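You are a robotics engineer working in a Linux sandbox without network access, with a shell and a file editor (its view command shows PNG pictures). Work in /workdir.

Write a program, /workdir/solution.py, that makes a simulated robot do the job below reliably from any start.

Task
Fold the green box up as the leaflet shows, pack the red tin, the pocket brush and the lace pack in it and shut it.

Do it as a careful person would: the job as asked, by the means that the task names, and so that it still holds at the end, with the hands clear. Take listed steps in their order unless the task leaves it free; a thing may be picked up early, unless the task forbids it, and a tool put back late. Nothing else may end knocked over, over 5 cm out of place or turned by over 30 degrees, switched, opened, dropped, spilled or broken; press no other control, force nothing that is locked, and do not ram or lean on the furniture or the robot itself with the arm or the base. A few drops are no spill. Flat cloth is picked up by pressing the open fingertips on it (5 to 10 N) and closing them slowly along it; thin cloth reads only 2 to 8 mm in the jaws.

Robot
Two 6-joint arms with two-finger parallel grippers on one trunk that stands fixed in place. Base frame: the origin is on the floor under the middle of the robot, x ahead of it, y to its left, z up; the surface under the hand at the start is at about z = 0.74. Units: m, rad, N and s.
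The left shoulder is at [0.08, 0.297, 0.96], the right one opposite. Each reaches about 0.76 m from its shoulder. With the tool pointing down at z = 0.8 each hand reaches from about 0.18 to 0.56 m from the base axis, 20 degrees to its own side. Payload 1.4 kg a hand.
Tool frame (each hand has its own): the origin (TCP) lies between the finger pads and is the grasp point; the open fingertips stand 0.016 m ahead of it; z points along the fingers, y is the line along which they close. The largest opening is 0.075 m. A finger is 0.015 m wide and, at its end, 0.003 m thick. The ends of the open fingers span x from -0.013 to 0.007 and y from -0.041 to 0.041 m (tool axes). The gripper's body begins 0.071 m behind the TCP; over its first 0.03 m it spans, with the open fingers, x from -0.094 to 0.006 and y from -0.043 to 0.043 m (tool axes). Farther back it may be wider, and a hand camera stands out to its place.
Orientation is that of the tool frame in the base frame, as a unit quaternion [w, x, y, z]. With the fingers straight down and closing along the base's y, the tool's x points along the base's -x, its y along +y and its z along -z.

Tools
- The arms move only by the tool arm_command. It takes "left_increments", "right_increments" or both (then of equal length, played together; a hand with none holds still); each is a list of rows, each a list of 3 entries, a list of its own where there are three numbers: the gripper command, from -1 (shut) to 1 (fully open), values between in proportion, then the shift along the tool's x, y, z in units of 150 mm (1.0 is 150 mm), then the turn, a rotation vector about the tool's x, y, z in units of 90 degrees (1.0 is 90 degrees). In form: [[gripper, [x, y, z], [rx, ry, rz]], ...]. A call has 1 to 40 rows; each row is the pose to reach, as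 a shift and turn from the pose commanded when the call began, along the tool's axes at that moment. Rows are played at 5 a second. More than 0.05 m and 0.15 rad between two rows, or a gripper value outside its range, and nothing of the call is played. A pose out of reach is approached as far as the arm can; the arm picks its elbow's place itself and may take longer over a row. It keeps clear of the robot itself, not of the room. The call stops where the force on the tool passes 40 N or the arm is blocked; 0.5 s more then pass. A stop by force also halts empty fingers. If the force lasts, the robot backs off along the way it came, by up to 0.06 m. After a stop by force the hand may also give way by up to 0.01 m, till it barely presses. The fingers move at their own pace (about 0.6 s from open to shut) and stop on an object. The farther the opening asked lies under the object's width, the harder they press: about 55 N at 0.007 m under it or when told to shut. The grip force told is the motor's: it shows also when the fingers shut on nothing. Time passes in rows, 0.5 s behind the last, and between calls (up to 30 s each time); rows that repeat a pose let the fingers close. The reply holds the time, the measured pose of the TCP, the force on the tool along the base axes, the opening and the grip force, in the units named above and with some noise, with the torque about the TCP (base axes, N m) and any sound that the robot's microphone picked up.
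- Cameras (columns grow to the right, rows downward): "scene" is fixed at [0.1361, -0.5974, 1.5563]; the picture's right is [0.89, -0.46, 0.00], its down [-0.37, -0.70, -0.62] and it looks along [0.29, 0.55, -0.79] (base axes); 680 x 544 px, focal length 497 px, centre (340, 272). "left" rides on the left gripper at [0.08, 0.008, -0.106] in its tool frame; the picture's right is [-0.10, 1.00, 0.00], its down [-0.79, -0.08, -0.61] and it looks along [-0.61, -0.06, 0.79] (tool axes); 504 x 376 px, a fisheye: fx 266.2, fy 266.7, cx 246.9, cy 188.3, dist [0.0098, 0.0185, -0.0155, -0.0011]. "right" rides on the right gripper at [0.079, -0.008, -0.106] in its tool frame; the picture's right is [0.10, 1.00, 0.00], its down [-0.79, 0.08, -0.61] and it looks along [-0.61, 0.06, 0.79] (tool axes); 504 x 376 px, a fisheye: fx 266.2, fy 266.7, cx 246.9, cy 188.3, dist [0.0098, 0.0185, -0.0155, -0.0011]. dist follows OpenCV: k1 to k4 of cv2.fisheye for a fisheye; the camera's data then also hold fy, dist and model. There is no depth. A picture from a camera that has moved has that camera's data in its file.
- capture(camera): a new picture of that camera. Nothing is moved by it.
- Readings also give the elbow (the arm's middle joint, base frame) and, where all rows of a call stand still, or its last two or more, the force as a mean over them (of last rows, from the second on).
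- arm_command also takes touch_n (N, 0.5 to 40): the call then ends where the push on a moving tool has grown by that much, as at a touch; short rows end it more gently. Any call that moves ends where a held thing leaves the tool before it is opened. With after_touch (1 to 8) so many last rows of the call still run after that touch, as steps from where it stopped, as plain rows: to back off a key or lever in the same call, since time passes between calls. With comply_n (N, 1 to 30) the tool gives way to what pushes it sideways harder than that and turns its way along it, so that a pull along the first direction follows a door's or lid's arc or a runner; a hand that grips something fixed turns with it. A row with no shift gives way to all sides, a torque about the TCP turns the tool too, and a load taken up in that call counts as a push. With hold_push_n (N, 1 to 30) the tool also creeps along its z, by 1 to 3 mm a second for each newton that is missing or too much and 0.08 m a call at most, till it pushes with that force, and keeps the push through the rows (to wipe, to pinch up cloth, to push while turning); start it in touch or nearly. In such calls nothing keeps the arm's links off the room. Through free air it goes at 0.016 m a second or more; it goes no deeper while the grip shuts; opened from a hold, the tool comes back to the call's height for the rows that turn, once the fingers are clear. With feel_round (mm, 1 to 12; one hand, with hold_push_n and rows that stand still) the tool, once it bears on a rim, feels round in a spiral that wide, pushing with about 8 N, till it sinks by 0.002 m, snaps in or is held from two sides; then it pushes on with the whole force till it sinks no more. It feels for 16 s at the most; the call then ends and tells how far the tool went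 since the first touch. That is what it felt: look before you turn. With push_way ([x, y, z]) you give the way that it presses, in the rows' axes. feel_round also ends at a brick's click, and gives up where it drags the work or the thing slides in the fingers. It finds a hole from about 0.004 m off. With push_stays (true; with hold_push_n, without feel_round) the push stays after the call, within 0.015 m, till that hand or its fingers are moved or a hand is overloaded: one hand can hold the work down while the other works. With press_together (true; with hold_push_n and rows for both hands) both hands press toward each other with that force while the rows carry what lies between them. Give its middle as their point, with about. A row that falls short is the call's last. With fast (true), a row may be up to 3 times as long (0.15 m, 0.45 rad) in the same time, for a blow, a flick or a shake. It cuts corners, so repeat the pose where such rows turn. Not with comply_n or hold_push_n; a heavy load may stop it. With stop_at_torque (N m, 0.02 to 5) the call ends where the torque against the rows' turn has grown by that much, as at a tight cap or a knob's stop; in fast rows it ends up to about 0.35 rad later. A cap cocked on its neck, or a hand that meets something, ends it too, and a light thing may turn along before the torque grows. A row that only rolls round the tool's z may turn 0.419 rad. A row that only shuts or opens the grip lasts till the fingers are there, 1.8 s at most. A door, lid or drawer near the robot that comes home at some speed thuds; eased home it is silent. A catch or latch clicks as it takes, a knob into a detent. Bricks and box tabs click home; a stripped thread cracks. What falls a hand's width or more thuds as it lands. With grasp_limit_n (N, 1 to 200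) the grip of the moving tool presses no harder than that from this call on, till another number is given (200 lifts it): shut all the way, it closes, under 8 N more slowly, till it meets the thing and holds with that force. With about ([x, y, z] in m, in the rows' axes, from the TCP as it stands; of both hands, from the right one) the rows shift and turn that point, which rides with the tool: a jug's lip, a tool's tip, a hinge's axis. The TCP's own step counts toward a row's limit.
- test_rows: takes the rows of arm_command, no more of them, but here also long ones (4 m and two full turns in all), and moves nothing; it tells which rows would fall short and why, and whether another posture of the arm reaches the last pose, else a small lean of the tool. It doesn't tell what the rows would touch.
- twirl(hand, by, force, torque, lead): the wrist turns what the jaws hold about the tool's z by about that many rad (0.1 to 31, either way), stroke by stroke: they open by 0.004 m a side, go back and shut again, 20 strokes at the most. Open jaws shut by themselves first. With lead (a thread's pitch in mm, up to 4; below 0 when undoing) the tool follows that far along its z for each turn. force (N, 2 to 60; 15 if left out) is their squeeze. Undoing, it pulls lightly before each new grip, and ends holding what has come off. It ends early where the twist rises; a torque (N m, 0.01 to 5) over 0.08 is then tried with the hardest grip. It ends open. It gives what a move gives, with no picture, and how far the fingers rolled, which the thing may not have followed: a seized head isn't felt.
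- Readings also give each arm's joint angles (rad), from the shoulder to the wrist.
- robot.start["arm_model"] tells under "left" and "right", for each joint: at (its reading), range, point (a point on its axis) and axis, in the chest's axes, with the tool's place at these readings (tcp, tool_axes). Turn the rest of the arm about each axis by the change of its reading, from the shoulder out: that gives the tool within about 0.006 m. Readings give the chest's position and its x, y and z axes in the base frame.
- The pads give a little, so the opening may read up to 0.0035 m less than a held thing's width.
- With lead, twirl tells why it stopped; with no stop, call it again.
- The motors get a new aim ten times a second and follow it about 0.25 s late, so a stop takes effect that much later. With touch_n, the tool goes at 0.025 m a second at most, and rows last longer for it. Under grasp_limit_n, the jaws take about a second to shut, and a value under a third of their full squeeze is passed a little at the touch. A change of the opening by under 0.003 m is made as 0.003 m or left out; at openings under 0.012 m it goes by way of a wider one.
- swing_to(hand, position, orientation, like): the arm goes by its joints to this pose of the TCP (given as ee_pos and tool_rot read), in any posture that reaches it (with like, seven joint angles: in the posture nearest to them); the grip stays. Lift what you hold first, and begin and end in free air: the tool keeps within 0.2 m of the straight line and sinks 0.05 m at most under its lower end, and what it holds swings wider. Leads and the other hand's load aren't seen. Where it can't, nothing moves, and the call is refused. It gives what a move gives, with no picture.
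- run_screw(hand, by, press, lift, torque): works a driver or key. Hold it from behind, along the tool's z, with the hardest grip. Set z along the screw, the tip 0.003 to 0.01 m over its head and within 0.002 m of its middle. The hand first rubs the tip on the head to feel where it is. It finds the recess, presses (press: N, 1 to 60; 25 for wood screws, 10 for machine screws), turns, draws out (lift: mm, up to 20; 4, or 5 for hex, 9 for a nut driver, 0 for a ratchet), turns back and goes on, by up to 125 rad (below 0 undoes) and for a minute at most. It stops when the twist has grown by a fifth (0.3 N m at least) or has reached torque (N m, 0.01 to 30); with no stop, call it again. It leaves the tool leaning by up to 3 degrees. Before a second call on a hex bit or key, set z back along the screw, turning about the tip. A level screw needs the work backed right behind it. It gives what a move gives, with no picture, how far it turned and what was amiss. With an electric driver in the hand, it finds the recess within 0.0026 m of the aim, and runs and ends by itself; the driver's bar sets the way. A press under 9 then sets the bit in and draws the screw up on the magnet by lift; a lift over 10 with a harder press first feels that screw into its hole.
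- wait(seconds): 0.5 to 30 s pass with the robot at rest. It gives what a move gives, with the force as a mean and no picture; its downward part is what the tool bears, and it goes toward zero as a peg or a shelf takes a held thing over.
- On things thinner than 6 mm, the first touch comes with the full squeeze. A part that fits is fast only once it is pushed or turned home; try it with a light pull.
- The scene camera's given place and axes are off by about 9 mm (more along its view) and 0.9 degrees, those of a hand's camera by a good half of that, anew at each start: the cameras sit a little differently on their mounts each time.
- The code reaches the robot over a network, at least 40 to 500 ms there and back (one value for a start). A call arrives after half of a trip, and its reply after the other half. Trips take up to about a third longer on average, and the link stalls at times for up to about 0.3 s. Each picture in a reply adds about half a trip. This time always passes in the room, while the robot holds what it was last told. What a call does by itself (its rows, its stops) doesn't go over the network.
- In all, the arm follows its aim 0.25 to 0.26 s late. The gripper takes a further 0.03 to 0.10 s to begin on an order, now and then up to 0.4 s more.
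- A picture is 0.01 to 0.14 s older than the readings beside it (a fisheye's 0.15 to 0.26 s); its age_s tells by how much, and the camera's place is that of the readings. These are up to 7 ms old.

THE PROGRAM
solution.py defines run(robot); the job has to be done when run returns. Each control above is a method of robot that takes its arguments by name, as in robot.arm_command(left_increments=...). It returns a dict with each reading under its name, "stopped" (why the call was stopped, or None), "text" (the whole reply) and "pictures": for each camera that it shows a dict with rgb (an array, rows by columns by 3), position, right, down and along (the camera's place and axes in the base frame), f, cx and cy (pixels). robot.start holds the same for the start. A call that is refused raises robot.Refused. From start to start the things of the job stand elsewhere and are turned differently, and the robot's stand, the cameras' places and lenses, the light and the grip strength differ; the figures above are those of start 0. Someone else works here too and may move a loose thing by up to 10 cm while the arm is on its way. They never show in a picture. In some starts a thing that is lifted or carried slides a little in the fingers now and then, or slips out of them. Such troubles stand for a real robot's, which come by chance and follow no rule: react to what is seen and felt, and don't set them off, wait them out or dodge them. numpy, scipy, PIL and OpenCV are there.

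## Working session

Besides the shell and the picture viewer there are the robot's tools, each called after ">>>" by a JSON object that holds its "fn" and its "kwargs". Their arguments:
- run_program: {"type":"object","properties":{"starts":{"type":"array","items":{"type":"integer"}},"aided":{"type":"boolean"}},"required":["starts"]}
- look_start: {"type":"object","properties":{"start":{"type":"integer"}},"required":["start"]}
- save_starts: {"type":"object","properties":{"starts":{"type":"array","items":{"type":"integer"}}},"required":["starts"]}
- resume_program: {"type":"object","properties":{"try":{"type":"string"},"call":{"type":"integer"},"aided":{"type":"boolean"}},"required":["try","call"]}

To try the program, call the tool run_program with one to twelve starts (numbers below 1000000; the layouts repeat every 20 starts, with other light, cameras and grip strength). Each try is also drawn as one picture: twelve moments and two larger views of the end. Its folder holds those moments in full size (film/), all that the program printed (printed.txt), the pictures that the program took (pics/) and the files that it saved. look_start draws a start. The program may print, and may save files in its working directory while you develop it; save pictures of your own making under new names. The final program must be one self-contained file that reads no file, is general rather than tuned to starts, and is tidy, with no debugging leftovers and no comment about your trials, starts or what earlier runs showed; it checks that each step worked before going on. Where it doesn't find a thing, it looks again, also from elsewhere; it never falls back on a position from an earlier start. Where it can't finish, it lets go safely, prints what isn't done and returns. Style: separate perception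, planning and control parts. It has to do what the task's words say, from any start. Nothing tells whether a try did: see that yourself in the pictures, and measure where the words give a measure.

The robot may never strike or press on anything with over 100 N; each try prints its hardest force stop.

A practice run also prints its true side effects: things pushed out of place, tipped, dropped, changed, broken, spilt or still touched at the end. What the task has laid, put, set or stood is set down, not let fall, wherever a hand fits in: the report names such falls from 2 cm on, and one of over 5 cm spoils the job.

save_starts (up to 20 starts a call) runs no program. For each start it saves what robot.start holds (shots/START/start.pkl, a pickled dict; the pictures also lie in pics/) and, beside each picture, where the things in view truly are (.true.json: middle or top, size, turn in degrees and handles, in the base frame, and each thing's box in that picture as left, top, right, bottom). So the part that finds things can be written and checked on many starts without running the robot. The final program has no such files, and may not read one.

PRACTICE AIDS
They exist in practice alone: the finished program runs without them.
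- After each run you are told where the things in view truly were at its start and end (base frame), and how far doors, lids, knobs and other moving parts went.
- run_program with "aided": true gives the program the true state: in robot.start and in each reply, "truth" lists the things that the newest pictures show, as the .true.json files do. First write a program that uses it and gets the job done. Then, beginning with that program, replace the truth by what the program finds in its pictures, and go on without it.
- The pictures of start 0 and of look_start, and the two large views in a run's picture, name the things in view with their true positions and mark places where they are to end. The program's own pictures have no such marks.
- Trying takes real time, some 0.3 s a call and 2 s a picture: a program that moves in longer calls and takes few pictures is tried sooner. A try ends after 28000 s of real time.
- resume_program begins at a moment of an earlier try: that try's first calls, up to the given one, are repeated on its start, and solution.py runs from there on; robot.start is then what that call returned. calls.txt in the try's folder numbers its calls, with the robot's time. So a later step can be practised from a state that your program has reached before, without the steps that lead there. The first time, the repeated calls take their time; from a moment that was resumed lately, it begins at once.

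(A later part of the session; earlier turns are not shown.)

```bash
cd /workdir; cat src/c_box.py src/d_vision.py
```

```text
# =============================================================================
# Box model: panels on hinges, in mm on the flat blank. The roll-over front wall
# lies towards -y, the lid towards +y; side +1 is at +x and side -1 at -x.
# =============================================================================

TABLE_Z = 0.74
CARD = 3 * MM
HALF_WIDTH, HALF_DEPTH, WALL_HEIGHT = 91.5, 81.5, 58.0


def mirrored(outline, x=1, y=1):
    return [(a * x, b * y) for a, b in outline][::x * y]


def symmetric(half):
    return half + mirrored(half, x=-1)


class Panel:
    def __init__(self, name, parent, pivot, axis, outline):
        self.name, self.parent = name, parent
        self.pivot, self.axis = np.array([*pivot, 0.0]) * MM, np.array([*axis, 0.0])
        self.outline = np.array(outline, float) * MM
        edges = np.roll(self.outline, -1, 0) - self.outline
        self.normals = np.column_stack([edges[:, 1], -edges[:, 0]]) / np.linalg.norm(edges, axis=1)[:, None]
        self.offsets = np.sum(self.normals * self.outline, 1)
        self.length = self.reach().max() / MM

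    def reach(self):
        """How far each corner lies out from the hinge."""
        return (self.outline - self.pivot[:2]) @ cross(UP, self.axis)[:2]

    def beyond(self, xy):
        """How far points lie outside the outline (negative inside)."""
        return (xy @ self.normals.T - self.offsets).max(-1)


def make_panels():
    side = [(91.5, -78.2), (149.4, -78.2), (149.4, 78.2), (91.5, 78.2)]
    ear = [(95, 78.2), (147.5, 78.2), (147.5, 117.5), (137.3, 137.7), (95, 137.7)]
    wing = [(87.1, 144.9), (99.7, 148.9), (112.5, 159.6), (125.3, 177.6), (136.6, 199.9), (136.6, 266), (87.1, 285.3)]
    panels = [Panel("base", None, (0, 0), (1, 0), symmetric([(91.5, -81.5), (91.5, 81.5)])),
              Panel("front", "base", (0, -81.5), (-1, 0), symmetric([(91, -139.5), (91, -81.5)])),
              Panel("rim", "front", (0, -139.5), (-1, 0), symmetric([(88.3, -146.3), (88.3, -139.5)])),
              Panel("inner", "rim", (0, -146.3), (-1, 0), symmetric([(85.8, -202.4), (88.3, -146.3)])),
              Panel("back", "base", (0, 81.5), (1, 0), symmetric([(91, 81.5), (91, 139.5)])),
              Panel("lid", "back", (0, 139.5), (1, 0), symmetric([(87.1, 139.5), (87.1, 292.7)])),
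              Panel("flap", "lid", (0, 292.7), (1, 0), symmetric([(82, 292.7), (70.3, 342.4)]))]
    for s in (1, -1):
        panels += [Panel(("side", s), "base", (91.5 * s, 0), (0, -s), mirrored(side, s)),
                   Panel(("front ear", s), ("side", s), (0, -78.2), (-1, 0), mirrored(ear, s, -1)),
                   Panel(("back ear", s), ("side", s), (0, 78.2), (1, 0), mirrored(ear, s)),
                   Panel(("wing", s), "lid", (87.1 * s, 0), (0, -s), mirrored(wing, s))]
    return {panel.name: panel for panel in panels}


PANELS = make_panels()
HINGES = [name for name in PANELS if name != "base"]


def hinges_above(name):
    return [] if name == "base" else [name] + hinges_above(PANELS[name].parent)


def family(name):
    """A panel and all that hang on it."""
    return [other for other in HINGES if name in hinges_above(other)]


def edge_samples(panel, step=0.006):
    """Points along a panel's outline and the outward direction at each."""
    points, outward = [], []
    for a, b, normal in zip(panel.outline, np.roll(panel.outline, -1, 0), panel.normals):
        count = max(1, round(np.linalg.norm(b - a) / step))
        points += [[*(a + (b - a) * (k + 0.5) / count), 0.0] for k in range(count)]
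        outward += [[*normal, 0.0]] * count
    points = np.array(points)
    on_tab = (points[:, 1] < -202 * MM) & (abs(abs(points[:, 0]) - 50.5 * MM) < 15.5 * MM)
    points[on_tab, 1] -= 2.6 * MM
    return points, np.array(outward)


EDGES = {name: edge_samples(panel) for name, panel in PANELS.items()}


class Box:
    """Where the box stands (origin on the table under its middle) and its fold angles in degrees."""

    def __init__(self, pose, angles=None):
        self.pose = pose
        self.angles = {name: 0.0 for name in HINGES} | (angles or {})

    def folded(self, angles):
        return Box(self.pose, self.angles | angles)

    def frames(self):
        frames = {"base": self.pose @ Pose((0, 0, CARD / 2))}
        for name in HINGES:
            panel = PANELS[name]
            frames[name] = frames[panel.parent] @ Pose.hinge(panel.pivot, panel.axis * math.radians(self.angles[name]))
        return frames

    def at(self, x, y, z):
        return self.pose(np.array([x, y, z]) * MM)

    def on(self, name, x, y, z=0.0):
        return self.frames()[name](np.array([x, y, z]) * MM)

    def crease(self, name, along=0.0):
        """A hinge's frame, `along` mm from its middle: x runs out over the unfolded panel, z off its parent."""
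        panel = PANELS[name]
        out, corners = cross(UP, panel.axis), panel.outline[np.argsort(panel.reach())[:2]]
        origin = panel.pivot + panel.axis * (np.r_[corners.mean(0), 0] @ panel.axis - along * MM)
        return self.frames()[panel.parent] @ Pose(origin, axes_zx(UP, out))

    def way(self, x, y, z):
        return self.pose.R @ unit([x, y, z])

    def depths(self, origin, rays, frames=None):
        """Distance along each ray to the nearest panel, and that panel's index (-1 for none)."""
        nearest, index = np.full(len(rays), np.inf), np.full(len(rays), -1)
        for k, (name, frame) in enumerate((frames or self.frames()).items()):
            o, d = (origin - frame.p) @ frame.R, rays @ frame.R
            t = -o[2] / np.where(abs(d[:, 2]) < 1e-9, 1e-9, d[:, 2])
            hit = (t > 0) & (t < nearest) & (PANELS[name].beyond(o[:2] + d[:, :2] * t[:, None]) < 0.3 * MM)
            nearest[hit], index[hit] = t[hit], k
        return nearest, index


# =============================================================================
# Perception
# =============================================================================

FINGERTIP_MARKS = np.array([[6.4, -39, 16], [6.4, 39, 16]]) * MM


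class View:
    """One picture with its lens and the best known pose of its camera."""

    def __init__(self, picture, name):
        self.name, self.rgb = name, np.asarray(picture["rgb"])
        u, _, vt = np.linalg.svd(np.column_stack([picture["right"], picture["down"], picture["along"]]))
        self.given = self.pose = Pose(picture["position"], u @ vt)
        self.focal = np.array([picture["f"], picture.get("fy", picture["f"])], float)
        self.centre = np.array([picture["cx"], picture["cy"]], float)
        self.lens = np.array(picture["dist"], float) if picture.get("model") == "fisheye" else None
        self.doubt = (0.02, 0.08)
        self.read = None
        r, g, b = self.rgb.astype(np.float32).transpose(2, 0, 1)
        self.green = cv2.GaussianBlur(np.minimum(g - r, 2 * (g - b)) / (g + r + 14), (0, 0), 0.7)
        self.bright = cv2.GaussianBlur(g, (0, 0), 0.6)
        self.blocked = np.zeros(g.shape, np.float32)

    def stretch(self, angle):
        a2 = angle * angle
        return 1 + a2 * (self.lens[0] + a2 * (self.lens[1] + a2 * (self.lens[2] + a2 * self.lens[3])))

    def project(self, points, pose=None):
        pose = pose or self.pose
        q = (np.asarray(points, float) - pose.p) @ pose.R
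        if self.lens is None:
            return q[..., :2] / np.maximum(q[..., 2:], 1e-3) * self.focal + self.centre
        r = np.linalg.norm(q[..., :2], axis=-1) + 1e-12
        angle = np.minimum(np.arctan2(r, q[..., 2]), 1.5)
        return q[..., :2] * (angle * self.stretch(angle) / r)[..., None] * self.focal + self.centre

    def rays(self, pixels):
        m = (np.asarray(pixels, float) - self.centre) / self.focal
        r = np.linalg.norm(m, axis=-1) + 1e-12
        angle = np.arctan(r) if self.lens is None else np.minimum(r, 1.5)
        for _ in range(0 if self.lens is None else 5):
            angle = np.minimum(r / self.stretch(angle), 1.5)
        return np.concatenate([m * (np.sin(angle) / r)[..., None], np.cos(angle)[..., None]], -1) @ self.pose.R.T

    def block(self, centres, radii, own=False):
        """Marks the parts of the picture that some balls hide."""
        if own:
            kept = np.r_[:FINGER_COUNT + 15]
            centres, radii = centres[kept], radii[kept] + np.where(kept < FINGER_COUNT, 2 * MM, 5 * MM)
        ring = np.radians(np.arange(0, 360, 30))
        ring = np.outer(np.cos(ring), self.pose.R[:, 0]) + np.outer(np.sin(ring), self.pose.R[:, 1])
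        rims = self.project(centres[:, None] + ring * radii[:, None, None]).astype(np.int32)
        ahead = (centres - self.pose.p) @ self.pose.R[:, 2] > radii
        half = FINGER_COUNT // 2
        groups = [np.r_[:half], np.r_[half:2 * half], np.r_[2 * half:2 * half + 12]]
        groups += [np.r_[k - 1, k] for k in range(2 * half + 13, len(centres)) if k != 2 * half + 18]
        for group in groups:
            if ahead[group].any():
                cv2.fillConvexPoly(self.blocked, cv2.convexHull(rims[group[ahead[group]]].reshape(-1, 2)), 1.0)

    def shows(self, pixels, border=4):
        height, width = self.green.shape
        inside = np.all((pixels > border) & (pixels < np.array([width, height]) - 1 - border), -1)
        if self.lens is not None:
            inside &= np.linalg.norm((pixels - self.centre) / self.focal, axis=-1) < 1.06
        return inside & (sample(self.blocked, pixels) < 0.5)


def sample(image, pixels):
    flat = np.asarray(pixels, np.float32).reshape(-1, 2)
    if not len(flat):
        return np.zeros(pixels.shape[:-1] + image.shape[2:], image.dtype)
    grid = np.resize(flat, (-(-len(flat) // 1024), 1024, 2))
    values = cv2.remap(image, grid[..., 0], grid[..., 1], cv2.INTER_LINEAR, borderMode=cv2.BORDER_REPLICATE)
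    return values.reshape((-1,) + image.shape[2:])[:len(flat)].reshape(pixels.shape[:-1] + image.shape[2:])


def find_fingertips(views):
    """Pixels of the two open fingertips, from pictures of one hand over changing backgrounds."""
    bright = np.percentile([view.bright for view in views], 85, axis=0).astype(np.float32)
    tips = []
    for u, v in np.round(views[0].project(views[0].read(FINGERTIP_MARKS), views[0].given)).astype(int):
        window = cv2.resize(bright[v - 35:v + 45, u - 45:u + 45], None, fx=4, fy=4, interpolation=cv2.INTER_CUBIC)
        dark = window < 0.55 * np.percentile(window, 5) + 0.45 * np.median(window[:80])
        _, labels, stats, _ = cv2.connectedComponentsWithStats(dark.astype(np.uint8))
        finger = labels == 1 + stats[1:, cv2.CC_STAT_AREA].argmax()
        top = np.flatnonzero(finger.sum(1) >= 8)[0]
        tips.append([(np.flatnonzero(finger[top + 8]).mean() + 0.5) / 4 - 45.5 + u, top / 4 - 35.5 + v])
    return np.array(tips)


class Outline:
    """The points of the box's outline in one view, matched to edges found in the picture."""

    def __init__(self, view, box, reach):
        frames = box.frames()
        panel, local, points, outward, along = [], [], [], [], []
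        for k, (name, frame) in enumerate(frames.items()):
            xyz, out = EDGES[name]
            eye = frame.inverse()(view.pose.p)
            cut_edge_seen = np.sum((eye - xyz) * out, 1) > 0
            xyz = xyz + np.outer(np.where(cut_edge_seen, -0.5 * MM, 1.5 * MM) * np.sign(eye[2]), UP)
            panel.append(np.full(len(xyz), k))
            local.append(xyz)
            points.append(frame(xyz))
            outward.append((out + np.outer(np.where(cut_edge_seen, -0.1, 0.1) * np.sign(eye[2]), UP)) @ frame.R.T)
            along.append(np.cross(UP, out) @ frame.R.T)
        panel, local, points, outward, along = map(np.concatenate, (panel, local, points, outward, along))
        pixels = view.project(points)
        tangent = view.project(points + along * MM) - pixels
        normal = tangent[:, ::-1] * [1, -1] / (np.linalg.norm(tangent, axis=1)[:, None] + 1e-9)
        normal *= np.where(np.sum(normal * (view.project(points + outward * MM) - pixels), 1) < 0, -1, 1)[:, None]
        keep = np.flatnonzero(view.shows(pixels))
        for distance in (1.5, 4.0, 7.0):
            keep = keep[box.depths(view.pose.p, view.rays(pixels[keep] + normal[keep] * distance), frames)[1] < 0]
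        found, shift = self.search(view, pixels[keep], normal[keep], reach)
        self.view, self.expected = view, panel[keep]
        keep = keep[found]
        self.panel, self.local, self.normal = panel[keep], local[keep], normal[keep]
        self.target = pixels[keep] + self.normal * shift[found, None]

    @staticmethod
    def search(view, pixels, normal, reach):
        """The step from green to anything else that lies nearest along each normal."""
        steps = np.arange(-reach - 3, reach + 3.1, 0.5)
        lines = pixels[:, None] + normal[:, None] * steps[:, None]
        green, rows = sample(view.green, lines), np.arange(len(pixels))
        drop = np.where((green[:, :-6] > 0.12) & (green[:, 6:] < 0.1), green[:, :-6] - green[:, 6:], 0)
        drop *= np.exp(-0.5 * (steps[3:-3] / reach) ** 2)
        best = drop.argmax(1)
        window = best[:, None] + np.arange(6)
        weight = np.maximum(green[:, :-1] - green[:, 1:], 0)[rows[:, None], window] ** 2 + 1e-12
        shift = np.sum(weight * (steps[window] + 0.25), 1) / weight.sum(1) + 0.5
        edge = pixels + normal * shift[:, None]
        lit = sample(view.bright, edge + normal * 3.5) > 0.55 * sample(view.bright, edge - normal * 2)
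        return (drop[rows, best] > 0.08) & lit & view.shows(edge + normal * 2), shift

    def linearise(self, box, free):
        """Pixel errors and their slopes by the box's pose, the free hinges and the camera's pose."""
        frames, view = box.frames(), self.view
        R = np.array([frame.R for frame in frames.values()])[self.panel]
        points = np.einsum("nij,nj->ni", R, self.local) + np.array([frame.p for frame in frames.values()])[self.panel]
        pixels = view.project(points)
        slope = np.column_stack([np.sum((view.project(points + step) - pixels) * self.normal, 1) / 1e-5
                                 for step in np.eye(3) * 1e-5])
        by_box = [slope, np.cross(points - box.pose.p, slope)]
        for name in free:
            moved = np.array([name in hinges_above(other) for other in frames])[self.panel]
            frame, panel = frames[name], PANELS[name]
            by_box.append((np.cross(points - frame(panel.pivot), slope) @ frame.R @ panel.axis * moved)[:, None])
        by_camera = -np.hstack([slope, np.cross(points - view.pose.p, slope)])
        return np.sum((pixels - self.target) * self.normal, 1), np.hstack(by_box), by_camera


class Fit:
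    """Adjusts a box (and, a little, the cameras) until its outline lies on the edges in the views."""

    def __init__(self, views, box, slide, hinges=None, reaches=(16, 10, 6, 4, 3), tip=1e-4):
        hinges = hinges or {}
        self.views, self.free = [copy.copy(view) for view in views], list(hinges)
        spread = np.r_[slide, slide, tip / 10, tip, tip, slide * 8, np.radians(list(hinges.values())),
                       np.repeat([view.doubt for view in views], 3)]
        own = 6 + len(hinges)
        x = np.zeros(len(spread))

        def apply():
            self.box = Box(box.pose.nudged(x[:6]), box.angles | {
                name: box.angles[name] + math.degrees(change) for name, change in zip(hinges, x[6:own])})
            for k, view in enumerate(self.views):
                view.pose = views[k].pose.nudged(x[own + 6 * k:own + 6 * k + 6])

        apply()
        for reach in reaches:
            self.outlines = [Outline(view, self.box, reach) for view in self.views]
            noise = max(reach / 5, 0.5)
            for _ in range(3):
                self.information, gradient, self.errors = np.diag(spread ** -2.0), x / spread ** 2, []
                for k, outline in enumerate(self.outlines):
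                    error, by_box, by_camera = outline.linearise(self.box, self.free)
                    slopes = np.zeros((len(error), len(x)))
                    slopes[:, :own], slopes[:, own + 6 * k:own + 6 * k + 6] = by_box, by_camera
                    weighted = slopes.T / (2 * noise * (1 + (error / noise) ** 2)) ** 2
                    self.information += weighted @ slopes
                    gradient += weighted @ error
                    self.errors.append(error)
                x = x - np.linalg.solve(self.information, gradient)
                apply()
        self.covariance = np.linalg.inv(self.information)
        self.doubt = dict(zip(hinges, np.degrees(np.sqrt(np.diag(self.covariance)[6:own]))))
        self.matched = sum(int(np.sum(abs(error) < 1.2)) for error in self.errors)
        self.expected = sum(len(outline.expected) for outline in self.outlines)


def calibrate(views, blank):
    """Both arms' errors and the blank's pose, from hand pictures of the flat blank."""
    sights, marks = [], []
    for view in views:
        fit = Fit([view], blank, 1e-5, reaches=(40, 30, 24, 16, 10, 6, 4, 3))
        if fit.matched >= 50 and fit.matched > 0.45 * fit.expected:
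            noise = fit.covariance[6:, 6:] + np.diag([0.5 * MM] * 3 + [0.002] * 3) ** 2
            sights.append((view, Posture(view.name, view.read), blank.pose.inverse() @ fit.views[0].pose,
                           np.linalg.cholesky(np.linalg.inv(noise)).T))
    for hand in HANDS:
        own = [view for view in views if view.name == hand]
        if sum(sight[0].name == hand for sight in sights) < 3:
            raise Failure("the %s hand's camera does not see the blank well enough" % hand)
        marks.append((own[0], find_fingertips(own)))

    def unpack(x):
        return ({hand: Calibration(hand, Calibration.MEAN + x[16 * k:16 * k + 16] * Calibration.SPREAD)
                 for k, hand in enumerate(HANDS)},
                blank.pose.nudged(np.r_[x[32:34] * 0.03, x[34] * MM, 0, 0, x[35] * 0.1]))

    def residuals(x):
        arms, pose = unpack(x)
        out = [x]
        for view, posture, seen, weight in sights:
            arm = arms[view.name]
            camera = arm.true(view.read, posture) @ arm.mount(view.read.inverse() @ view.given)
            out.append(weight @ camera.minus(pose @ seen))
        for view, tips in marks:
            mount = arms[view.name].mount(view.read.inverse() @ view.given)
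            out.append((view.project(FINGERTIP_MARKS, mount) - tips).ravel() / 0.5)
        return np.concatenate(out)

    solution = least_squares(residuals, np.zeros(36), max_nfev=6)
    solution = least_squares(residuals, solution.x, loss="soft_l1", f_scale=2.0, max_nfev=6)
    arms, pose = unpack(solution.x)
    return arms, Box(pose), float(np.sqrt(np.mean(solution.fun ** 2)))


def search_blank(views):
    """A coarse pose of the flat blank: its shape matched against the green seen on the table."""
    cell, size = 0.006, 256
    xs, ys = (np.arange(size) - 60) * cell, (np.arange(size) - 140) * cell
    ground = np.stack([*np.meshgrid(xs, ys, indexing="ij"), np.full((size, size), TABLE_Z + CARD)], -1)
    evidence = np.zeros((size, size))
    for view in views:
        pixels = view.project(ground)
        green, bright = sample(view.green, pixels), sample(view.bright, pixels)
        seen = view.shows(pixels) & ((ground - view.pose.p) @ view.pose.R[:, 2] > 0.05)
        evidence += seen * np.where(green > 0.12, 1.0, np.where(bright > 70, -0.6, -0.05))
    spectrum = np.fft.rfft2(evidence)
    offsets = np.stack(np.meshgrid(*[np.fft.fftfreq(size, 1 / (size * cell))] * 2, indexing="ij"), -1)
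    best = (-np.inf,)
    for yaw in range(0, 360, 4):
        local = offsets @ turn(UP, yaw)[:2, :2]
        near = np.linalg.norm(local, axis=-1) < 0.37
        shape = np.zeros((size, size))
        shape[near] = np.min([panel.beyond(local[near]) for panel in PANELS.values()], 0) < 2 * MM
        score = np.fft.irfft2(spectrum * np.conj(np.fft.rfft2(shape)), (size, size)) / shape.sum()
        i, j = np.unravel_index(score.argmax(), score.shape)
        best = max(best, (score[i, j], xs[i], ys[j], yaw))
    return Box(Pose.planar(best[1], best[2], TABLE_Z, best[3])), best[0]
```

```bash
cd /workdir; cat src/e_planning.py src/f_folds.py
```

```text
# =============================================================================
# Planning: waypoints, free space and ways through it
# =============================================================================

TIP = (-3, 0, 16)


class Way:
    """A waypoint: a true tool pose, the opening and the wrench that the tool exerts there."""

    def __init__(self, pose, opening, wrench=None):
        self.pose, self.opening = pose, opening
        self.wrench = np.zeros(6) if wrench is None else wrench

    def pushing(self, force, at=TIP):
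        """The same waypoint with a force exerted at a point of the tool (mm)."""
        force = np.asarray(force, float)
        return Way(self.pose, self.opening, self.wrench + np.r_[force, cross(self.pose.R @ at * MM, force)])

    def backed(self, distance):
        """The waypoint some mm back along the fingers."""
        return Way(self.pose.shifted(-self.pose.R[:, 2] * distance * MM), self.opening)

    def raised(self, height):
        return Way(self.pose.shifted(UP * height * MM), self.opening)


def place(R, point, opening, at=TIP):
    """The waypoint that puts a point of the tool (mm) on a point of the room, with an opening in mm."""
    return Way(Pose(np.asarray(point) - R @ at * MM, R), opening * MM)


class Stroke:
    """Waypoints that are played in one go, at a speed in mm a row, and a pause after them."""

    def __init__(self, ways, speed=10, hold=0.0, **options):
        self.ways, self.speed, self.hold, self.options = ways, speed, hold, options


class Slab:
    """A cuboid to keep clear of."""

    def __init__(self, pose, size):
        self.pose, self.half = pose, np.array(size) / 2

    def distance(self, points):
        outside = abs((points - self.pose.p) @ self.pose.R) - self.half
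        return np.linalg.norm(np.maximum(outside, 0), axis=-1) + np.minimum(outside.max(-1), 0)


ROBOT_PLATE = Slab(Pose((-0.025, 0, 0.775)), (0.35, 0.8, 0.2))
ROBOT_POST = Slab(Pose((0, 0, 1.3)), (0.08, 0.08, 0.8))


def other(hand):
    return HANDS[1 - HANDS.index(hand)]


class Planner:
    """Judges and finds moves among the box, the other things on the table and the robot itself."""

    def __init__(self, arms):
        self.arms, self.slabs = arms, {}
        self.box, self.frames = None, {}

    def set_box(self, box):
        self.box, self.frames = box, box.frames()

    def clearance(self, hand, way, touched=None):
        """The least gap to things in the room; the fingers may meet the table and what is `touched`."""
        centres, radii = arm_balls(hand, way.pose, way.opening)
        skip = 0 if touched is None else FINGER_COUNT
        gaps = centres[:, 2] - TABLE_Z
        gaps[:skip] = np.inf
        for name, frame in self.frames.items():
            local = (centres - frame.p) @ frame.R
            gap = np.hypot(np.maximum(PANELS[name].beyond(local[:, :2]), 0), local[:, 2]) - CARD / 2
            if skip and (name in touched or frame.R[2, 2] > 0.995 and frame.p[2] < TABLE_Z + 2 * CARD):
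                gap[:skip] = np.inf
            gaps = np.minimum(gaps, gap)
        for name, slab in self.slabs.items():
            first = skip if skip and name in touched else 0
            gaps[first:] = np.minimum(gaps[first:], slab.distance(centres[first:]))
        return float((gaps - radii).min())

    def self_clearance(self, hand, command, opening, partner):
        """What is left of the gap that the robot keeps between a commanded hand and the rest of itself."""
        centres, radii = arm_balls(hand, command, opening)
        gaps = np.minimum(ROBOT_PLATE.distance(centres), ROBOT_POST.distance(centres)) - 0.01
        gaps[-4:] = np.inf
        if partner is not None:
            others, sizes = partner
            gaps = np.minimum(gaps, (np.linalg.norm(centres[:, None] - others, axis=-1) - sizes).min(1) - 0.015)
        return float((gaps - radii).min())

    def balls(self, hand, way):
        return arm_balls(hand, self.arms.command(hand, way), way.opening)

    def rate(self, hand, strokes, touched=(), partner=None, floor=-np.inf):
        """How comfortable a move is: 1 is ample, below 0 cannot be done. `partner` is the other hand's waypoint."""
        ways = [way for stroke in strokes for way in stroke.ways]
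        ways = [stroke.ways[-1] for stroke in strokes][::-1] + ways[::max(1, len(ways) // 8)]
        rating, rolls, commands = 1.0, [], []
        for way in ways:
            commands.append(self.arms.command(hand, way, 1))
            posture = Posture(hand, commands[-1])
            rolls.append(posture.joints[5])
            rating = min(rating, (posture.margin - 0.03) / 0.25)
            if rating <= floor:
                return rating
        if np.abs(np.diff(rolls[len(strokes):])).max(initial=0) > 2.0:
            return -1.0
        partner = partner and self.balls(other(hand), partner)
        for way, command in zip(ways, commands):
            rating = min(rating, self.clearance(hand, way, touched) / 0.012,
                         self.self_clearance(hand, command, way.opening, partner) / 0.012)
            if rating <= floor:
                break
        return rating

    def choose(self, options, touched=(), partner=None):
        """The best of some (penalty, hand, strokes), with its rating."""
        best = (-np.inf, -np.inf, None, None)
        for penalty, hand, strokes in sorted(options, key=lambda option: option[0]):
            if 1 - penalty <= best[0]:
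                break
            rating = self.rate(hand, strokes, touched, partner, floor=max(best[0] + penalty, 0))
            if rating > 0 and rating - penalty > best[0]:
                best = (rating - penalty, rating, hand, strokes)
        return best[1:]

    def lifted(self, hand, way, height):
        """A reachable waypoint about `height` above another."""
        inward = unit((ARM_BASE[hand] - way.pose.p) * [1, 1, 0])
        for pull in np.arange(0, 0.2, 0.02):
            pose = way.pose.shifted(UP * height + inward * pull)
            if Posture(hand, self.arms.calibration[hand].read(pose, 1)).margin > 0.05:
                return Way(pose, way.opening)
        return way

    def sweep(self, hand, start, goal):
        """Waypoints along which the joints turn evenly."""
        arm = self.arms.calibration[hand]
        first, last = (Posture(hand, arm.read(way.pose)).joints for way in (start, goal))
        count = math.ceil(max(np.max(abs(last - first) * [1.6, 1.6, 1.3, 1, 1, 1]) / 0.115, 1))
        return [Way(arm.true(forward(hand, first + (last - first) * share)),
                    start.opening + (goal.opening - start.opening) * share)
                for share in np.arange(1, count) / count] + [goal]

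    def transit(self, hand, goal):
        """A free way from where a hand is to a waypoint, lifted as high as that takes."""
        start = Way(self.arms.way[hand].pose, self.arms.way[hand].opening)
        partner = self.balls(other(hand), self.arms.way[other(hand)])

        def room(way):
            return min(self.clearance(hand, way),
                       self.self_clearance(hand, self.arms.command(hand, way, 1), way.opening, partner) + 0.01)

        wanted = min(0.015, room(start) - 0.002, room(goal) - 0.002)
        best = (-np.inf, None)
        for level in (None, 0.86, 0.9, 0.95, 1.0, 1.06):
            stops = [start, goal]
            if level:
                stops[1:1] = [self.lifted(hand, way, level - way.pose.p[2]) for way in stops if way.pose.p[2] < level]
            path = [way for a, b in zip(stops, stops[1:]) for way in self.sweep(hand, a, b)]
            gap = min(map(room, path))
            if gap >= wanted:
                return path
            best = max(best, (gap, path), key=lambda found: found[0])
        return best[1]


# =============================================================================
# Planning: the strokes that fold a crease
# =============================================================================

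KEEP = 0.57  # the share of a held fold that the card keeps


def polar(radius, degrees):
    return radius * np.array([math.cos(math.radians(degrees)), math.sin(math.radians(degrees))])


def spaced(first, last, step):
    return np.linspace(first, last, max(1, math.ceil(abs(last - first) / step)) + 1)


class Stance:
    """How a hand stands at a crease: spun about its fingers, and tilted along the crease.

    Points are (x, z) in mm in the crease's frame; `lean` turns the hand the way the crease folds.
    """

    def __init__(self, crease, spin, tilt):
        self.crease = crease
        self.R = turn((1, 0, 0), tilt) @ axes_zy(-UP, (1, 0, 0)) @ turn(UP, spin)
        self.outer = round(self.R[0, 1])
        slope = self.R[2, 0] if abs(tilt) < 60 else 0
        self.corner = -3 if abs(slope) < 0.05 else 7 if slope < 0 else -13

    def way(self, point, lean, gap, finger=0, opening=None, force=(0, 0)):
        """Puts the outer (1) or inner (-1) fingertip, or the middle between them (0), on a point."""
        at = (self.corner, self.outer * finger * gap / 2, 16)
        way = place(self.crease.R @ turn((0, -1, 0), lean) @ self.R, self.crease([point[0] * MM, 0, point[1] * MM]),
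                    gap if opening is None else opening, at)
        return way.pushing(self.crease.R @ [force[0], 0, force[1]], at)


def pry(stance, length, angle, top):
    """Lifts a panel off the table: one fingertip presses it by the crease, the other grips its edge."""
    foot, gap = 5.0, length - 5.0

    def held(lean, opening, press):
        point = polar(foot + lean / 12, lean) + polar(1.5, lean + 90)
        return stance.way(point, lean - 3, gap, -1, opening, (0, -press))

    def spread(height, inner=0.0, outer=0.0):
        way = stance.way((foot - 2, height), -2.8, gap + 6, -1, force=(0, -inner))
        return way.pushing(-UP * outer, (stance.corner, stance.outer * (gap + 6) / 2, 16))

    eased = 0.55 * top + 8
    gripping = held(0, 0, 20).pushing(-UP * 3, (stance.corner, stance.outer * gap / 2, 16))
    return [Stroke([spread(30 + length * math.sin(math.radians(angle))), spread(10)], 10),
            Stroke([spread(1.5), spread(1.5, 20, 3)], 5),
            Stroke([gripping] * 3, 10, hold=0.5, grasp_limit_n=15),
            Stroke([gripping] * 3 + [held(lean, 0, 21) for lean in spaced(0, top, 10)], 6, hold=2.0),
            Stroke([held(eased, 0, 18)], 10),
            Stroke([held(eased, gap + 12, 6), held(eased, gap + 12, 0).backed(25)], 10, grasp_limit_n=200)]


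def swing(stance, radius, angle, top, press, hold):
    """Turns a clamped panel about its crease, holds it there, eases it back and lets go."""
    def held(at, gap=0, force=0):
        return stance.way(polar(radius, at), at - 90, gap).pushing(-UP * force)

    rest = max(KEEP * top + 3, min(angle, 80))
    return [Stroke([held(at, 0, press) for at in spaced(angle, top, 12)], 11, hold=hold),
            Stroke([held(at) for at in spaced(top, rest, 12)] + [held(rest, gap) for gap in (12, 20, 28)], 12)]


def raise_and_swing(stance, length, angle, top):
    """Shuts the jaws on a half-raised panel while lifting with its edge, then swings it on to `top`."""
    depth = min(length * math.sin(math.radians(angle)) - 3, 24)

    def closing(at, slack=0.0, force=0.0):
        gap = depth / math.tan(math.radians(at)) + 3 / math.sin(math.radians(at))
        tip = polar(length, at) + [1.5 + slack, -depth]
        return stance.way(tip, 0, min(gap + 2 * slack, 75), 1, force=(0, -force))

    around = closing(angle, 6)
    gaps = spaced(depth / math.tan(math.radians(angle)), 0, 3.5)
    strokes = [Stroke([around.backed(depth + 15), around], 10),
               Stroke([closing(math.degrees(math.atan2(depth, gap)), 0, 3) for gap in gaps], 6),
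               *swing(stance, length - depth, 90, top, 4, 7.0)]
    return strokes + [Stroke([strokes[-1].ways[-1].backed(depth + 15)], 15)]


def press_over(stance, length, angle, top):
    """Presses on the edge of a standing panel and walks it over and down."""
    def on_edge(at, force, above=0.0):
        tip = polar(length - np.interp(at, (110, 170), (0, 5)), at) + [0, 1.5 * abs(math.cos(math.radians(at))) + above]
        return stance.way(tip, 0, 0, force=(-0.25 * force if 0 < at - angle < 35 else 0, -force))

    rest = KEEP * top
    return [Stroke([on_edge(angle, 0, 25), on_edge(angle, 0, 5)], 10),
            Stroke([on_edge(angle, 7)] * 2, 4),
            Stroke([on_edge(at, 7) for at in spaced(angle, top, 8)], 5, hold=8.0),
            Stroke([on_edge(at, 2) for at in spaced(top, rest + 15, 10)] + [on_edge(rest + 15, 0, 25)], 8)]


def roll_ear(stance, angle, top):
    """Clamps an upright ear from above and rolls it about its crease."""
    around = stance.way(polar(36, angle), angle - 90, 30)
    strokes = [Stroke([around.backed(40), around], 10), *swing(stance, 36, angle, top, 5, 6.0)]
    return strokes + [Stroke([strokes[-1].ways[-1].backed(40)], 15)]


def carry(stance, angle, shift):
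    """Clamps a standing wall and slides the whole box by a rigid shift."""
    around, held = (stance.way(polar(34, angle), angle - 90, gap) for gap in (30, 0))
    count = math.ceil(max(np.linalg.norm((shift @ held.pose).minus(held.pose) * [1, 1, 1, 0, 0, 0.3]) / 0.03, 1))
    ways = [Way((held.pose.towards(shift @ held.pose, share)).shifted(UP * MM), 0.0) for share in np.arange(count + 1) / count]
    free = Way(ways[-1].pose, around.opening)
    return [Stroke([around.backed(40), around], 10), Stroke([held] * 2), Stroke(ways, 12),
            Stroke([free, free, free.backed(40)], 12)]
```

```bash
cd /workdir; cat src/g_control.py dev/harness.py dev/mk.sh dev/x1.py dev/all.py dev/mont.py
```

```text
# =============================================================================
# Control
# =============================================================================

class Arms:
    """Both arms, moved by true tool poses in the base frame."""

    def __init__(self, robot):
        self.robot, self.reply = robot, robot.start
        self.calibration = {hand: Calibration(hand) for hand in HANDS}
        self.commanded = {hand: self.read(hand) for hand in HANDS}
        self.way = {hand: Way(self.pose(hand), self.gap(hand)) for hand in HANDS}
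        self.adrift = set()

    def read(self, hand):
        return Pose.from_quaternion(self.reply[hand + "_ee_pos"], self.reply[hand + "_tool_rot"])

    def pose(self, hand):
        return self.calibration[hand].true(self.read(hand))

    def gap(self, hand):
        return self.reply[hand + "_finger_gap"]

    def force(self, hand):
        return np.array(self.reply.get(hand + "_mean force", self.reply[hand + "_contact_force"]))

    def recalibrate(self, calibration):
        self.calibration = calibration
        for hand in HANDS:
            self.way[hand] = Way(calibration[hand].true(self.commanded[hand]), self.way[hand].opening)

    def command(self, hand, way, rounds=3):
        """The motor pose that holds a waypoint: the soft joints are wound up to give its wrench."""
        read = self.calibration[hand].read(way.pose, rounds)
        if not way.wrench.any():
            return read
        posture = Posture(hand, read)
        return posture.turned(read, posture.torques(way.wrench, read.p) / JOINT_STIFFNESS)

    def rows(self, hand, path):
        start = self.commanded[hand]
        return [[min(1.0, max(-1.0, 2 * way.opening / MAX_GAP - 1)), (start.R.T @ (pose.p - start.p) / 0.15).tolist(),
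                 (rotation_vector(start.R.T @ pose.R) / (math.pi / 2)).tolist()] for pose, way in path]

    def interpolate(self, hand, ways, speed):
        path = [(self.commanded[hand], self.way[hand])]
        for way in ways:
            begin = path[-1][1]
            changes = np.array([way.pose.minus(begin.pose), self.command(hand, way).minus(path[-1][0])])
            count = max(1, math.ceil(np.linalg.norm(changes[:, :3], axis=1).max() / (speed * MM) - 1e-6),
                        math.ceil(np.linalg.norm(changes[:, 3:], axis=1).max() / min(0.135, speed / 100)))
            for share in np.arange(1, count + 1) / count:
                between = Way(begin.pose.towards(way.pose, share), begin.opening + (way.opening - begin.opening) * share,
                              begin.wrench + (way.wrench - begin.wrench) * share)
                path.append((self.command(hand, between), between))
        return path[1:]

    def move(self, ways, speed=42, **options):
        """Moves the hands through their waypoints together. Returns why it stopped, if it did."""
        paths = {hand: self.interpolate(hand, own, speed) for hand, own in ways.items()}
        count = max(map(len, paths.values()))
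        paths = {hand: path + path[-1:] * (count - len(path)) for hand, path in paths.items()}
        for first in range(0, count, 40):
            part = {hand: path[first:first + 40] for hand, path in paths.items()}
            self.reply = self.robot.arm_command(
                **{hand + "_increments": self.rows(hand, path) for hand, path in part.items()}, **options)
            short = re.search(r"hand out of reach.*", self.reply["text"])
            stopped = self.reply["stopped"] or short and short[0]
            for hand, path in part.items():
                self.commanded[hand], self.way[hand] = path[-1]
                if stopped:
                    self.commanded[hand], self.way[hand] = self.read(hand), Way(self.pose(hand), self.gap(hand))
                    self.adrift.add(hand)
            slipped = re.search(r"stopped in row (\d+).*left the tool", self.reply["text"])
            if slipped and not short:
                done = first + int(slipped[1]) - 1
                return self.move({hand: [way for _, way in path[done:]] for hand, path in paths.items()}, speed, **options)
            if stopped:
                return stopped
        return None

    def travel(self, hand, ways):
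        """Moves a hand through free air, and makes sure of its commanded pose if that was in doubt."""
        stopped = self.move({hand: ways})
        if hand in self.adrift and not stopped:
            pose = self.commanded[hand]
            try:
                self.reply = self.robot.swing_to(hand=hand, position=pose.p.tolist(), orientation=pose.quaternion(),
                                                 like=list(self.reply[hand + "_joint angles"]))
                self.adrift.discard(hand)
            except self.robot.Refused:
                pass
        return stopped

    def wait(self, seconds):
        self.reply = self.robot.wait(seconds=seconds)

    def play(self, hand, strokes):
        """Plays strokes until one is stopped. Returns why, if one was."""
        for stroke in strokes:
            stopped = self.move({hand: stroke.ways}, stroke.speed, **stroke.options)
            if stopped:
                return stopped
            if stroke.hold:
                self.wait(stroke.hold)
        return None

    def look(self, name):
        view = View(self.robot.capture(camera=name)["pictures"][name], name)
        if name in HANDS:
            view.read, arm = self.read(name), self.calibration[name]
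            view.pose = arm.true(view.read) @ arm.mount(view.read.inverse() @ view.given)
        for hand in HANDS:
            view.block(*arm_balls(hand, self.pose(hand), self.gap(hand)), own=hand == name)
        return view


import pickle, os, re, sys, time
np.set_printoptions(precision=1,suppress=True,linewidth=200)
class Spy:
    """dev wrapper: prints unusual reply lines, collects truth"""
    def __init__(s,robot):
        s._r=robot; s.start=robot.start; s.Refused=robot.Refused; s.truth={}; s.n=0; s._note(robot.start)
    def _note(s,rep):
        for t in rep.get('truth') or []: s.truth[t['name']]=t
        s.fresh=[t['name'] for t in rep.get('truth') or []]
    def __getattr__(s,name):
        def f(**k):
            rep=getattr(s._r,name)(**k); s._note(rep); s.n+=1
            if name!='capture':
                for l in rep['text'].split('\n'):
                    if not re.match(r'(stops so far|left_|right_|chest|time_s|(left|right) joints allow)',l): print('  !',s.n,name,l[:230])
            return rep
        return f
def tru(robot,tag=''):
    b=robot.truth.get('green box')
    if b: print(tag,'TRUE',{''.join(w[0] for w in n[10:].split())+n[-1]:round(t['now']) for n,t in robot.truth.items() if 'now' in t and abs(t['now'])>.6 and n in robot.fresh},b['centre'],b['yaw'],b['tilt'])
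def show(A,h,box,tag='',off=(0,0,16)):
    P=A.pose(h); C=A.way[h].pose; I=box.pose.inverse(); o=np.array(off)*MM
    print(f"{tag} t={A.reply['time_s']:.0f} {h[0]} tip={I(P(o))*1000} lag={I.R@(P(o)-C(o))*1000} rot={np.degrees(I.R@P.minus(C)[3:])} F={I.R@A.force(h)} gap={A.gap(h)*1000:.1f}")
def save(A,robot,**k):
    """checkpoint; resume with call number printed"""
    A.reply=robot.wait(seconds=0.5)
    d=dict(cal={h:c.values for h,c in A.calibration.items()},cmd={h:(p.p,p.R) for h,p in A.commanded.items()},opening={h:w.opening for h,w in A.way.items()},way={h:(enc(w.pose),w.opening,w.wrench) for h,w in A.way.items()},extra=enc(k),n=robot.n,truth=robot.truth)
    os.makedirs('/workdir/ck',exist_ok=True); pickle.dump(d,open(ckname(A.reply),'wb')); print('CHECKPOINT call',robot.n,os.getcwd()[14:])
def ckname(r): return '/workdir/ck/%.1f_%s.pkl'%(r['time_s'],'_'.join('%.3f'%v for v in r['left_ee_pos']+r['right_ee_pos']))
def enc(o):
    if isinstance(o,Pose): return ('Pose',o.p,o.R)
    if isinstance(o,Box): return ('Box',enc(o.pose),o.angles)
    if isinstance(o,dict): return {k:enc(v) for k,v in o.items()}
    if isinstance(o,list): return [enc(v) for v in o]
    return o
def dec(o):
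    if isinstance(o,tuple) and isinstance(o[0],str) and o[0]=='Pose': return Pose(o[1],o[2])
    if isinstance(o,tuple) and isinstance(o[0],str) and o[0]=='Box': return Box(dec(o[1]),o[2])
    if isinstance(o,dict): return {k:dec(v) for k,v in o.items()}
    if isinstance(o,list): return [dec(v) for v in o]
    return o
def restore(A,robot):
    if robot.start['time_s']<1: return None
    f=ckname(robot.start)
    if not os.path.exists(f):
        import glob; key=lambda n:np.array([float(v) for v in n[12:-4].split('_')]); f=min(glob.glob('/workdir/ck/*'),key=lambda n:np.abs((key(n)-key(f))*[.001,1,1,1,1,1,1]).sum()); print('nearest ck',f)
    d=pickle.load(open(f,'rb')); robot.n=d['n']; robot.truth=d['truth']
    A.calibration={h:Calibration(h,v) for h,v in d['cal'].items()}; A.commanded={h:Pose(*v) for h,v in d['cmd'].items()}
    A.way={h:Way(dec(d['way'][h][0]),*d['way'][h][1:]) if 'way' in d else Way(A.calibration[h].true(A.commanded[h]),d['opening'][h]) for h in HANDS}
    return dec(d['extra'])
def overlay(view,box,name=None):
    im=np.ascontiguousarray(view.rgb[...,::-1]).copy(); im=cv2.resize(im,None,fx=1.5,fy=1.5)
    im[cv2.resize(view.blocked,None,fx=1.5,fy=1.5)>.5,0]+=40
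    for n,f in box.frames().items():
        P=f(EDGES[n][0]); uv=view.project(P); d=np.linalg.norm(P-view.pose.p,axis=1); vis=box.depths(view.pose.p,(P-view.pose.p)/d[:,None])[0]>d-.005
        for u,v in zip(uv,vis):
            if v and abs(u).max()<2000: cv2.circle(im,(int((u[0]*1.5+.25)*16),int((u[1]*1.5+.25)*16)),16,(0,0,255),-1,shift=4)
    if name: cv2.imwrite(name,im)
    return im
def tool(R,point,local): return Pose(np.asarray(point)-R@(np.array(local)*MM),R)
def quick_cal(A,robot):
    start=robot.start; sc=View(start['pictures']['scene'],'scene')
    blank,score=search_blank([sc]+[View(start['pictures'][h],h) for h in HANDS]); print('search',blank.pose.p,blank.pose.yaw(),score)
    views=[]; DOWN=axes_zx(-UP,[-1,0,0]); rng=np.random.default_rng(2)
    park={'left':Pose([0.25,0.40,0.98],DOWN),'right':Pose([0.22,-0.50,0.98],DOWN)}
    for h in('left','right'):
        o='left' if h=='right' else 'right'; A.move({o:[Way(park[o],.075)]})
        for roll,lean in((0,-15),(75,15),(80,-20),(10,20),(-75,10),(-80,-15)):
            best=None
            for k in range(300):
                p=blank.at(*rng.uniform([-120,-220,100],[120,150,190])); d=p-ARM_BASE[h]
                R=turn(UP,math.degrees(math.atan2(d[1],d[0])))@turn([1,0,0],lean)@turn([0,1,0],-rng.uniform(0,30))@DOWN@turn(UP,roll); P=Pose(p,R)
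                if Posture(h,P).margin<.25 or p[0]>blank.pose.p[0]+.05 or p[0]<.27: continue
                look=R@[-.3,0,.95]; cost=np.linalg.norm(p+look*(p[2]-.74)/-look[2]-blank.at(0,0,0))
                if best is None or cost<best[0]: best=(cost,P)
            if best is None: continue
            A.move({h:[Way(best[1],.075)]*2}); views.append(A.look(h))
    cal,blank,c=calibrate(views,blank); A.recalibrate(cal); print('cal',c,blank.pose.p*1000,blank.pose.yaw())
    A.move({'right':[Way(park['right'],.075)]}); sc=A.look('scene'); f=Fit([sc],blank,1e-5,reaches=(24,16,10,6,4,3)); print('scene',f.matched,f.expected)
    return dict(box=blank,scene=f.views[0].pose)
def refit(A,box,hands,hinges,sl=.01):
    f=Fit([A.look(h) for h in hands],box,sl,hinges); return f
def tang(robot,n): return robot.truth['green box '+n]['now']

NAMES={'front':'front wall','rim':'wall top','inner':'inner wall','back':'back wall','lid':'lid','flap':'tuck flap'}
for _s,_n in((1,'right'),(-1,'left')): NAMES|={('side',_s):_n+' side',('front ear',_s):_n+' front ear',('back ear',_s):_n+' back ear',('wing',_s):_n+' lid wing'}
def tangles(robot):
    out={k:robot.truth['green box '+n]['now'] for k,n in NAMES.items() if 'green box '+n in robot.truth}
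    for n,t in robot.truth.items():
        if 'flap' in n and 'now' in t: out['flap']=t['now']
    return out
def short(n): return n[:2] if isinstance(n,str) else ''.join(w[0] for w in n[0].split())+'+-'[n[1]<0]
def astr(a): return ' '.join('%s%.0f'%(short(k),v) for k,v in a.items() if abs(v)>1.5)
def dump(views,box,robot,tag):
    k=len([f for f in os.listdir('.') if f.startswith('obs')])
    pickle.dump(dict(tag=tag,box=enc(box),true=tangles(robot),tbox=robot.truth.get('green box'),views=[{a:enc(b) if a!='blocked' else b>.5 for a,b in v.__dict__.items() if a in('name','rgb','given','pose','focal','centre','lens','doubt','read','blocked')} for v in views]),open('obs%03d.pkl'%k,'wb'))
class Dev:
    def __init__(s,robot):
        s.robot=Spy(robot); s.A=Arms(s.robot); s.S=restore(s.A,s.robot) or quick_cal(s.A,s.robot); s.P=Planner(s.A); s.P.set_box(s.S['box'])
    box=property(lambda s:s.P.box)
    def save(s): save(s.A,s.robot,**s.S|dict(box=s.box))
    def go(s,h,way):
        r=s.A.travel(h,s.P.transit(h,way)); return r
    def see(s,tag,hands=('right',),guess=None):
        vs=[s.A.look(h) for h in hands]; sc=s.A.look('scene'); sc.pose=s.S['scene']; sc.doubt=(.0005,.001)
        for v in vs: v.doubt=(.001,.004)
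        vs.append(sc); ta=tangles(s.robot); pred=s.box.folded(guess or {})
        tb=s.robot.truth['green box']; T=Pose.planar(*tb['centre'][:2],.74,tb['yaw']); s.S.setdefault('off',np.r_[s.box.pose.p-T.p,0,0,0]*(tag=='0'))
        f=Fit(vs,Box(T.nudged(s.S['off']) if 'green box' in s.robot.fresh else s.box.pose,pred.angles|ta),.01); d=s.box.pose.inverse()@f.box.pose
        dump(vs,pred,s.robot,tag); s.P.set_box(f.box)
        print(f"{tag} t={s.A.reply['time_s']:.0f} [{astr(f.box.angles)}] moved {d.p[:2]*1000} {d.yaw():.1f} fit {f.matched}/{f.expected}")
    def drag(s,goal,hands=HANDS):
        b=s.box; o=[(p,h,carry(st,b.angles[n],goal@b.pose.inverse())) for n in(('side',1),('side',-1)) if b.angles[n]>60 for p,st in stances(b,n,(0,180),(0,20,-20,35,-35),(0,25,-25)) for h in hands]
        h=s.do('drag',o,[('side',1),('side',-1)]); s.see('drag',(h,)); print('   drag error',s.box.pose.minus(goal)*[1e3,1e3,0,0,0,57])
    def do(s,tag,options,touched,partner=None,verbose=False):
        r,h,st=s.P.choose(options,touched,partner)
        if h is None: print(tag,'NO PLAN'); return None
        s.go(h,st[0].ways[0])
        if np.abs(s.A.read(h).minus(s.A.commanded[h])[:3]).max()>.004: print('LAG',s.A.read(h).minus(s.A.commanded[h])*1000)
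        for k,x in enumerate(st):
            stop=s.A.play(h,[x])
            if verbose: show(s.A,h,s.box,f'  {k}',TIP); s.A.look(h); print('     ',astr(tangles(s.robot)),s.A.reply[h+'_finger_force'])
            if stop: break
        print(tag,h,'rating %.2f'%r,end='; '); return h
def stances(box,name,spins,tilts,alongs):
    return [(abs(t)/150+abs(a)/400,Stance(box.crease(name,a),sp,t)) for sp in spins for t in tilts for a in alongs]
def fold_flat(D,name,top,goal,hands=HANDS,verbose=False):
    L=PANELS[name].length; fam=family(name)
    for k in range(6):
        a=D.box.angles[name]; box=D.box
        if a>=goal: return True
        if a<14:
            o=[(p+(50-t)/60,h,pry(st,L,a,t)) for p,st in stances(box,name,(0,180),(0,15,-15),(0,20,-20)) for h in hands for t in(50,42,35)]; tag='pry'
        elif a<62:
            o=[(p+(top-t)/60,h,raise_and_swing(st,L,a,t)) for p,st in stances(box,name,(0,180),(0,20,-20,35,-35),(0,25,-25)) for h in hands for t in {min(top,t) for t in(140,130,120,112)}]; tag='swing'
        else:
            o=[(p,h,press_over(st,L,a,top)) for p,st in stances(box,name,(90,-90),(0,20,-20),(0,20,-20)) for h in hands]; tag='press'
        h=D.do(tag,o,fam,verbose=verbose)
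        if not h: return False
        D.see(tag,(h,))

def ear(D,name,top,hands=HANDS,verbose=False):
    a=D.box.angles[name]; box=D.box; K=box.crease(name); up=np.sign(K.R[2,1])
    o=[(abs(t)/150+(top-tp)/40,h,roll_ear(Stance(box.crease(name,up*8),sp,-up*90+t),a,tp)) for sp in(0,180) for t in(0,15,-15) for h in hands for tp in(top,top-15)]
    h=D.do('ear',o,[name,PANELS[name].parent],verbose=verbose)
    if h: D.see('ear',(h,))
#!/bin/sh
cd /workdir; cat src/*.py dev/harness.py dev/$1.py > solution.py; python3 -m py_compile solution.py
def run(robot):
    D=Dev(robot); A=D.A; name=('side',1); h='right'
    D.see('0'); L=57.9; box=D.box
    o=[(p+(50-t)/60,h,pry(st,L,0,t)) for p,st in stances(box,name,(0,180),(0,15,-15),(0,20,-20)) for t in(50,42,35)]
    r,h,S=D.P.choose(o,family(name)); I=box.crease(name).inverse()
    def sh(tag):
        P=A.pose(h); g=A.gap(h); A.look(h)
        print(tag,'a',(I(P([-.003,-g/2,.016]))*1000),'b',(I(P([-.003,g/2,.016]))*1000),g,A.reply['right_finger_force'],I.R@A.force(h),astr(tangles(D.robot)),'lag',A.read(h).minus(A.commanded[h])*1000,'margin %.2f'%Posture(h,A.commanded[h]).margin,[l[:150] for l in A.reply['text'].split('\n') if 'allow' in l])
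    print(np.degrees(Posture(h,S[0].ways[0].pose).joints),np.degrees(Posture(h,S[3].ways[-1].pose).joints))
    D.go(h,S[0].ways[0])
    for k,x in enumerate(S):
        A.play(h,[x]); sh(k)
import glob
for f in sorted(glob.glob('/workdir/src/*.py'))+['/workdir/dev/harness.py']: exec(compile(open(f).read(),f,'exec'))
import sys,cv2,numpy as np
out=sys.argv[1]; cols=int(sys.argv[2]); w=int(sys.argv[3]); fs=sys.argv[4:]
ims=[]
for f in fs:
    im=cv2.imread(f); im=cv2.resize(im,(w,int(w*0.78)),interpolation=cv2.INTER_AREA if w<im.shape[1] else cv2.INTER_CUBIC)
    cv2.putText(im,f.split('/')[-1][:-4],(4,16),0,0.5,(0,255,255),1); ims.append(im)
while len(ims)%cols: ims.append(ims[0]*0)
cv2.imwrite(out,np.vstack([np.hstack(ims[i:i+cols]) for i in range(0,len(ims),cols)]))
```

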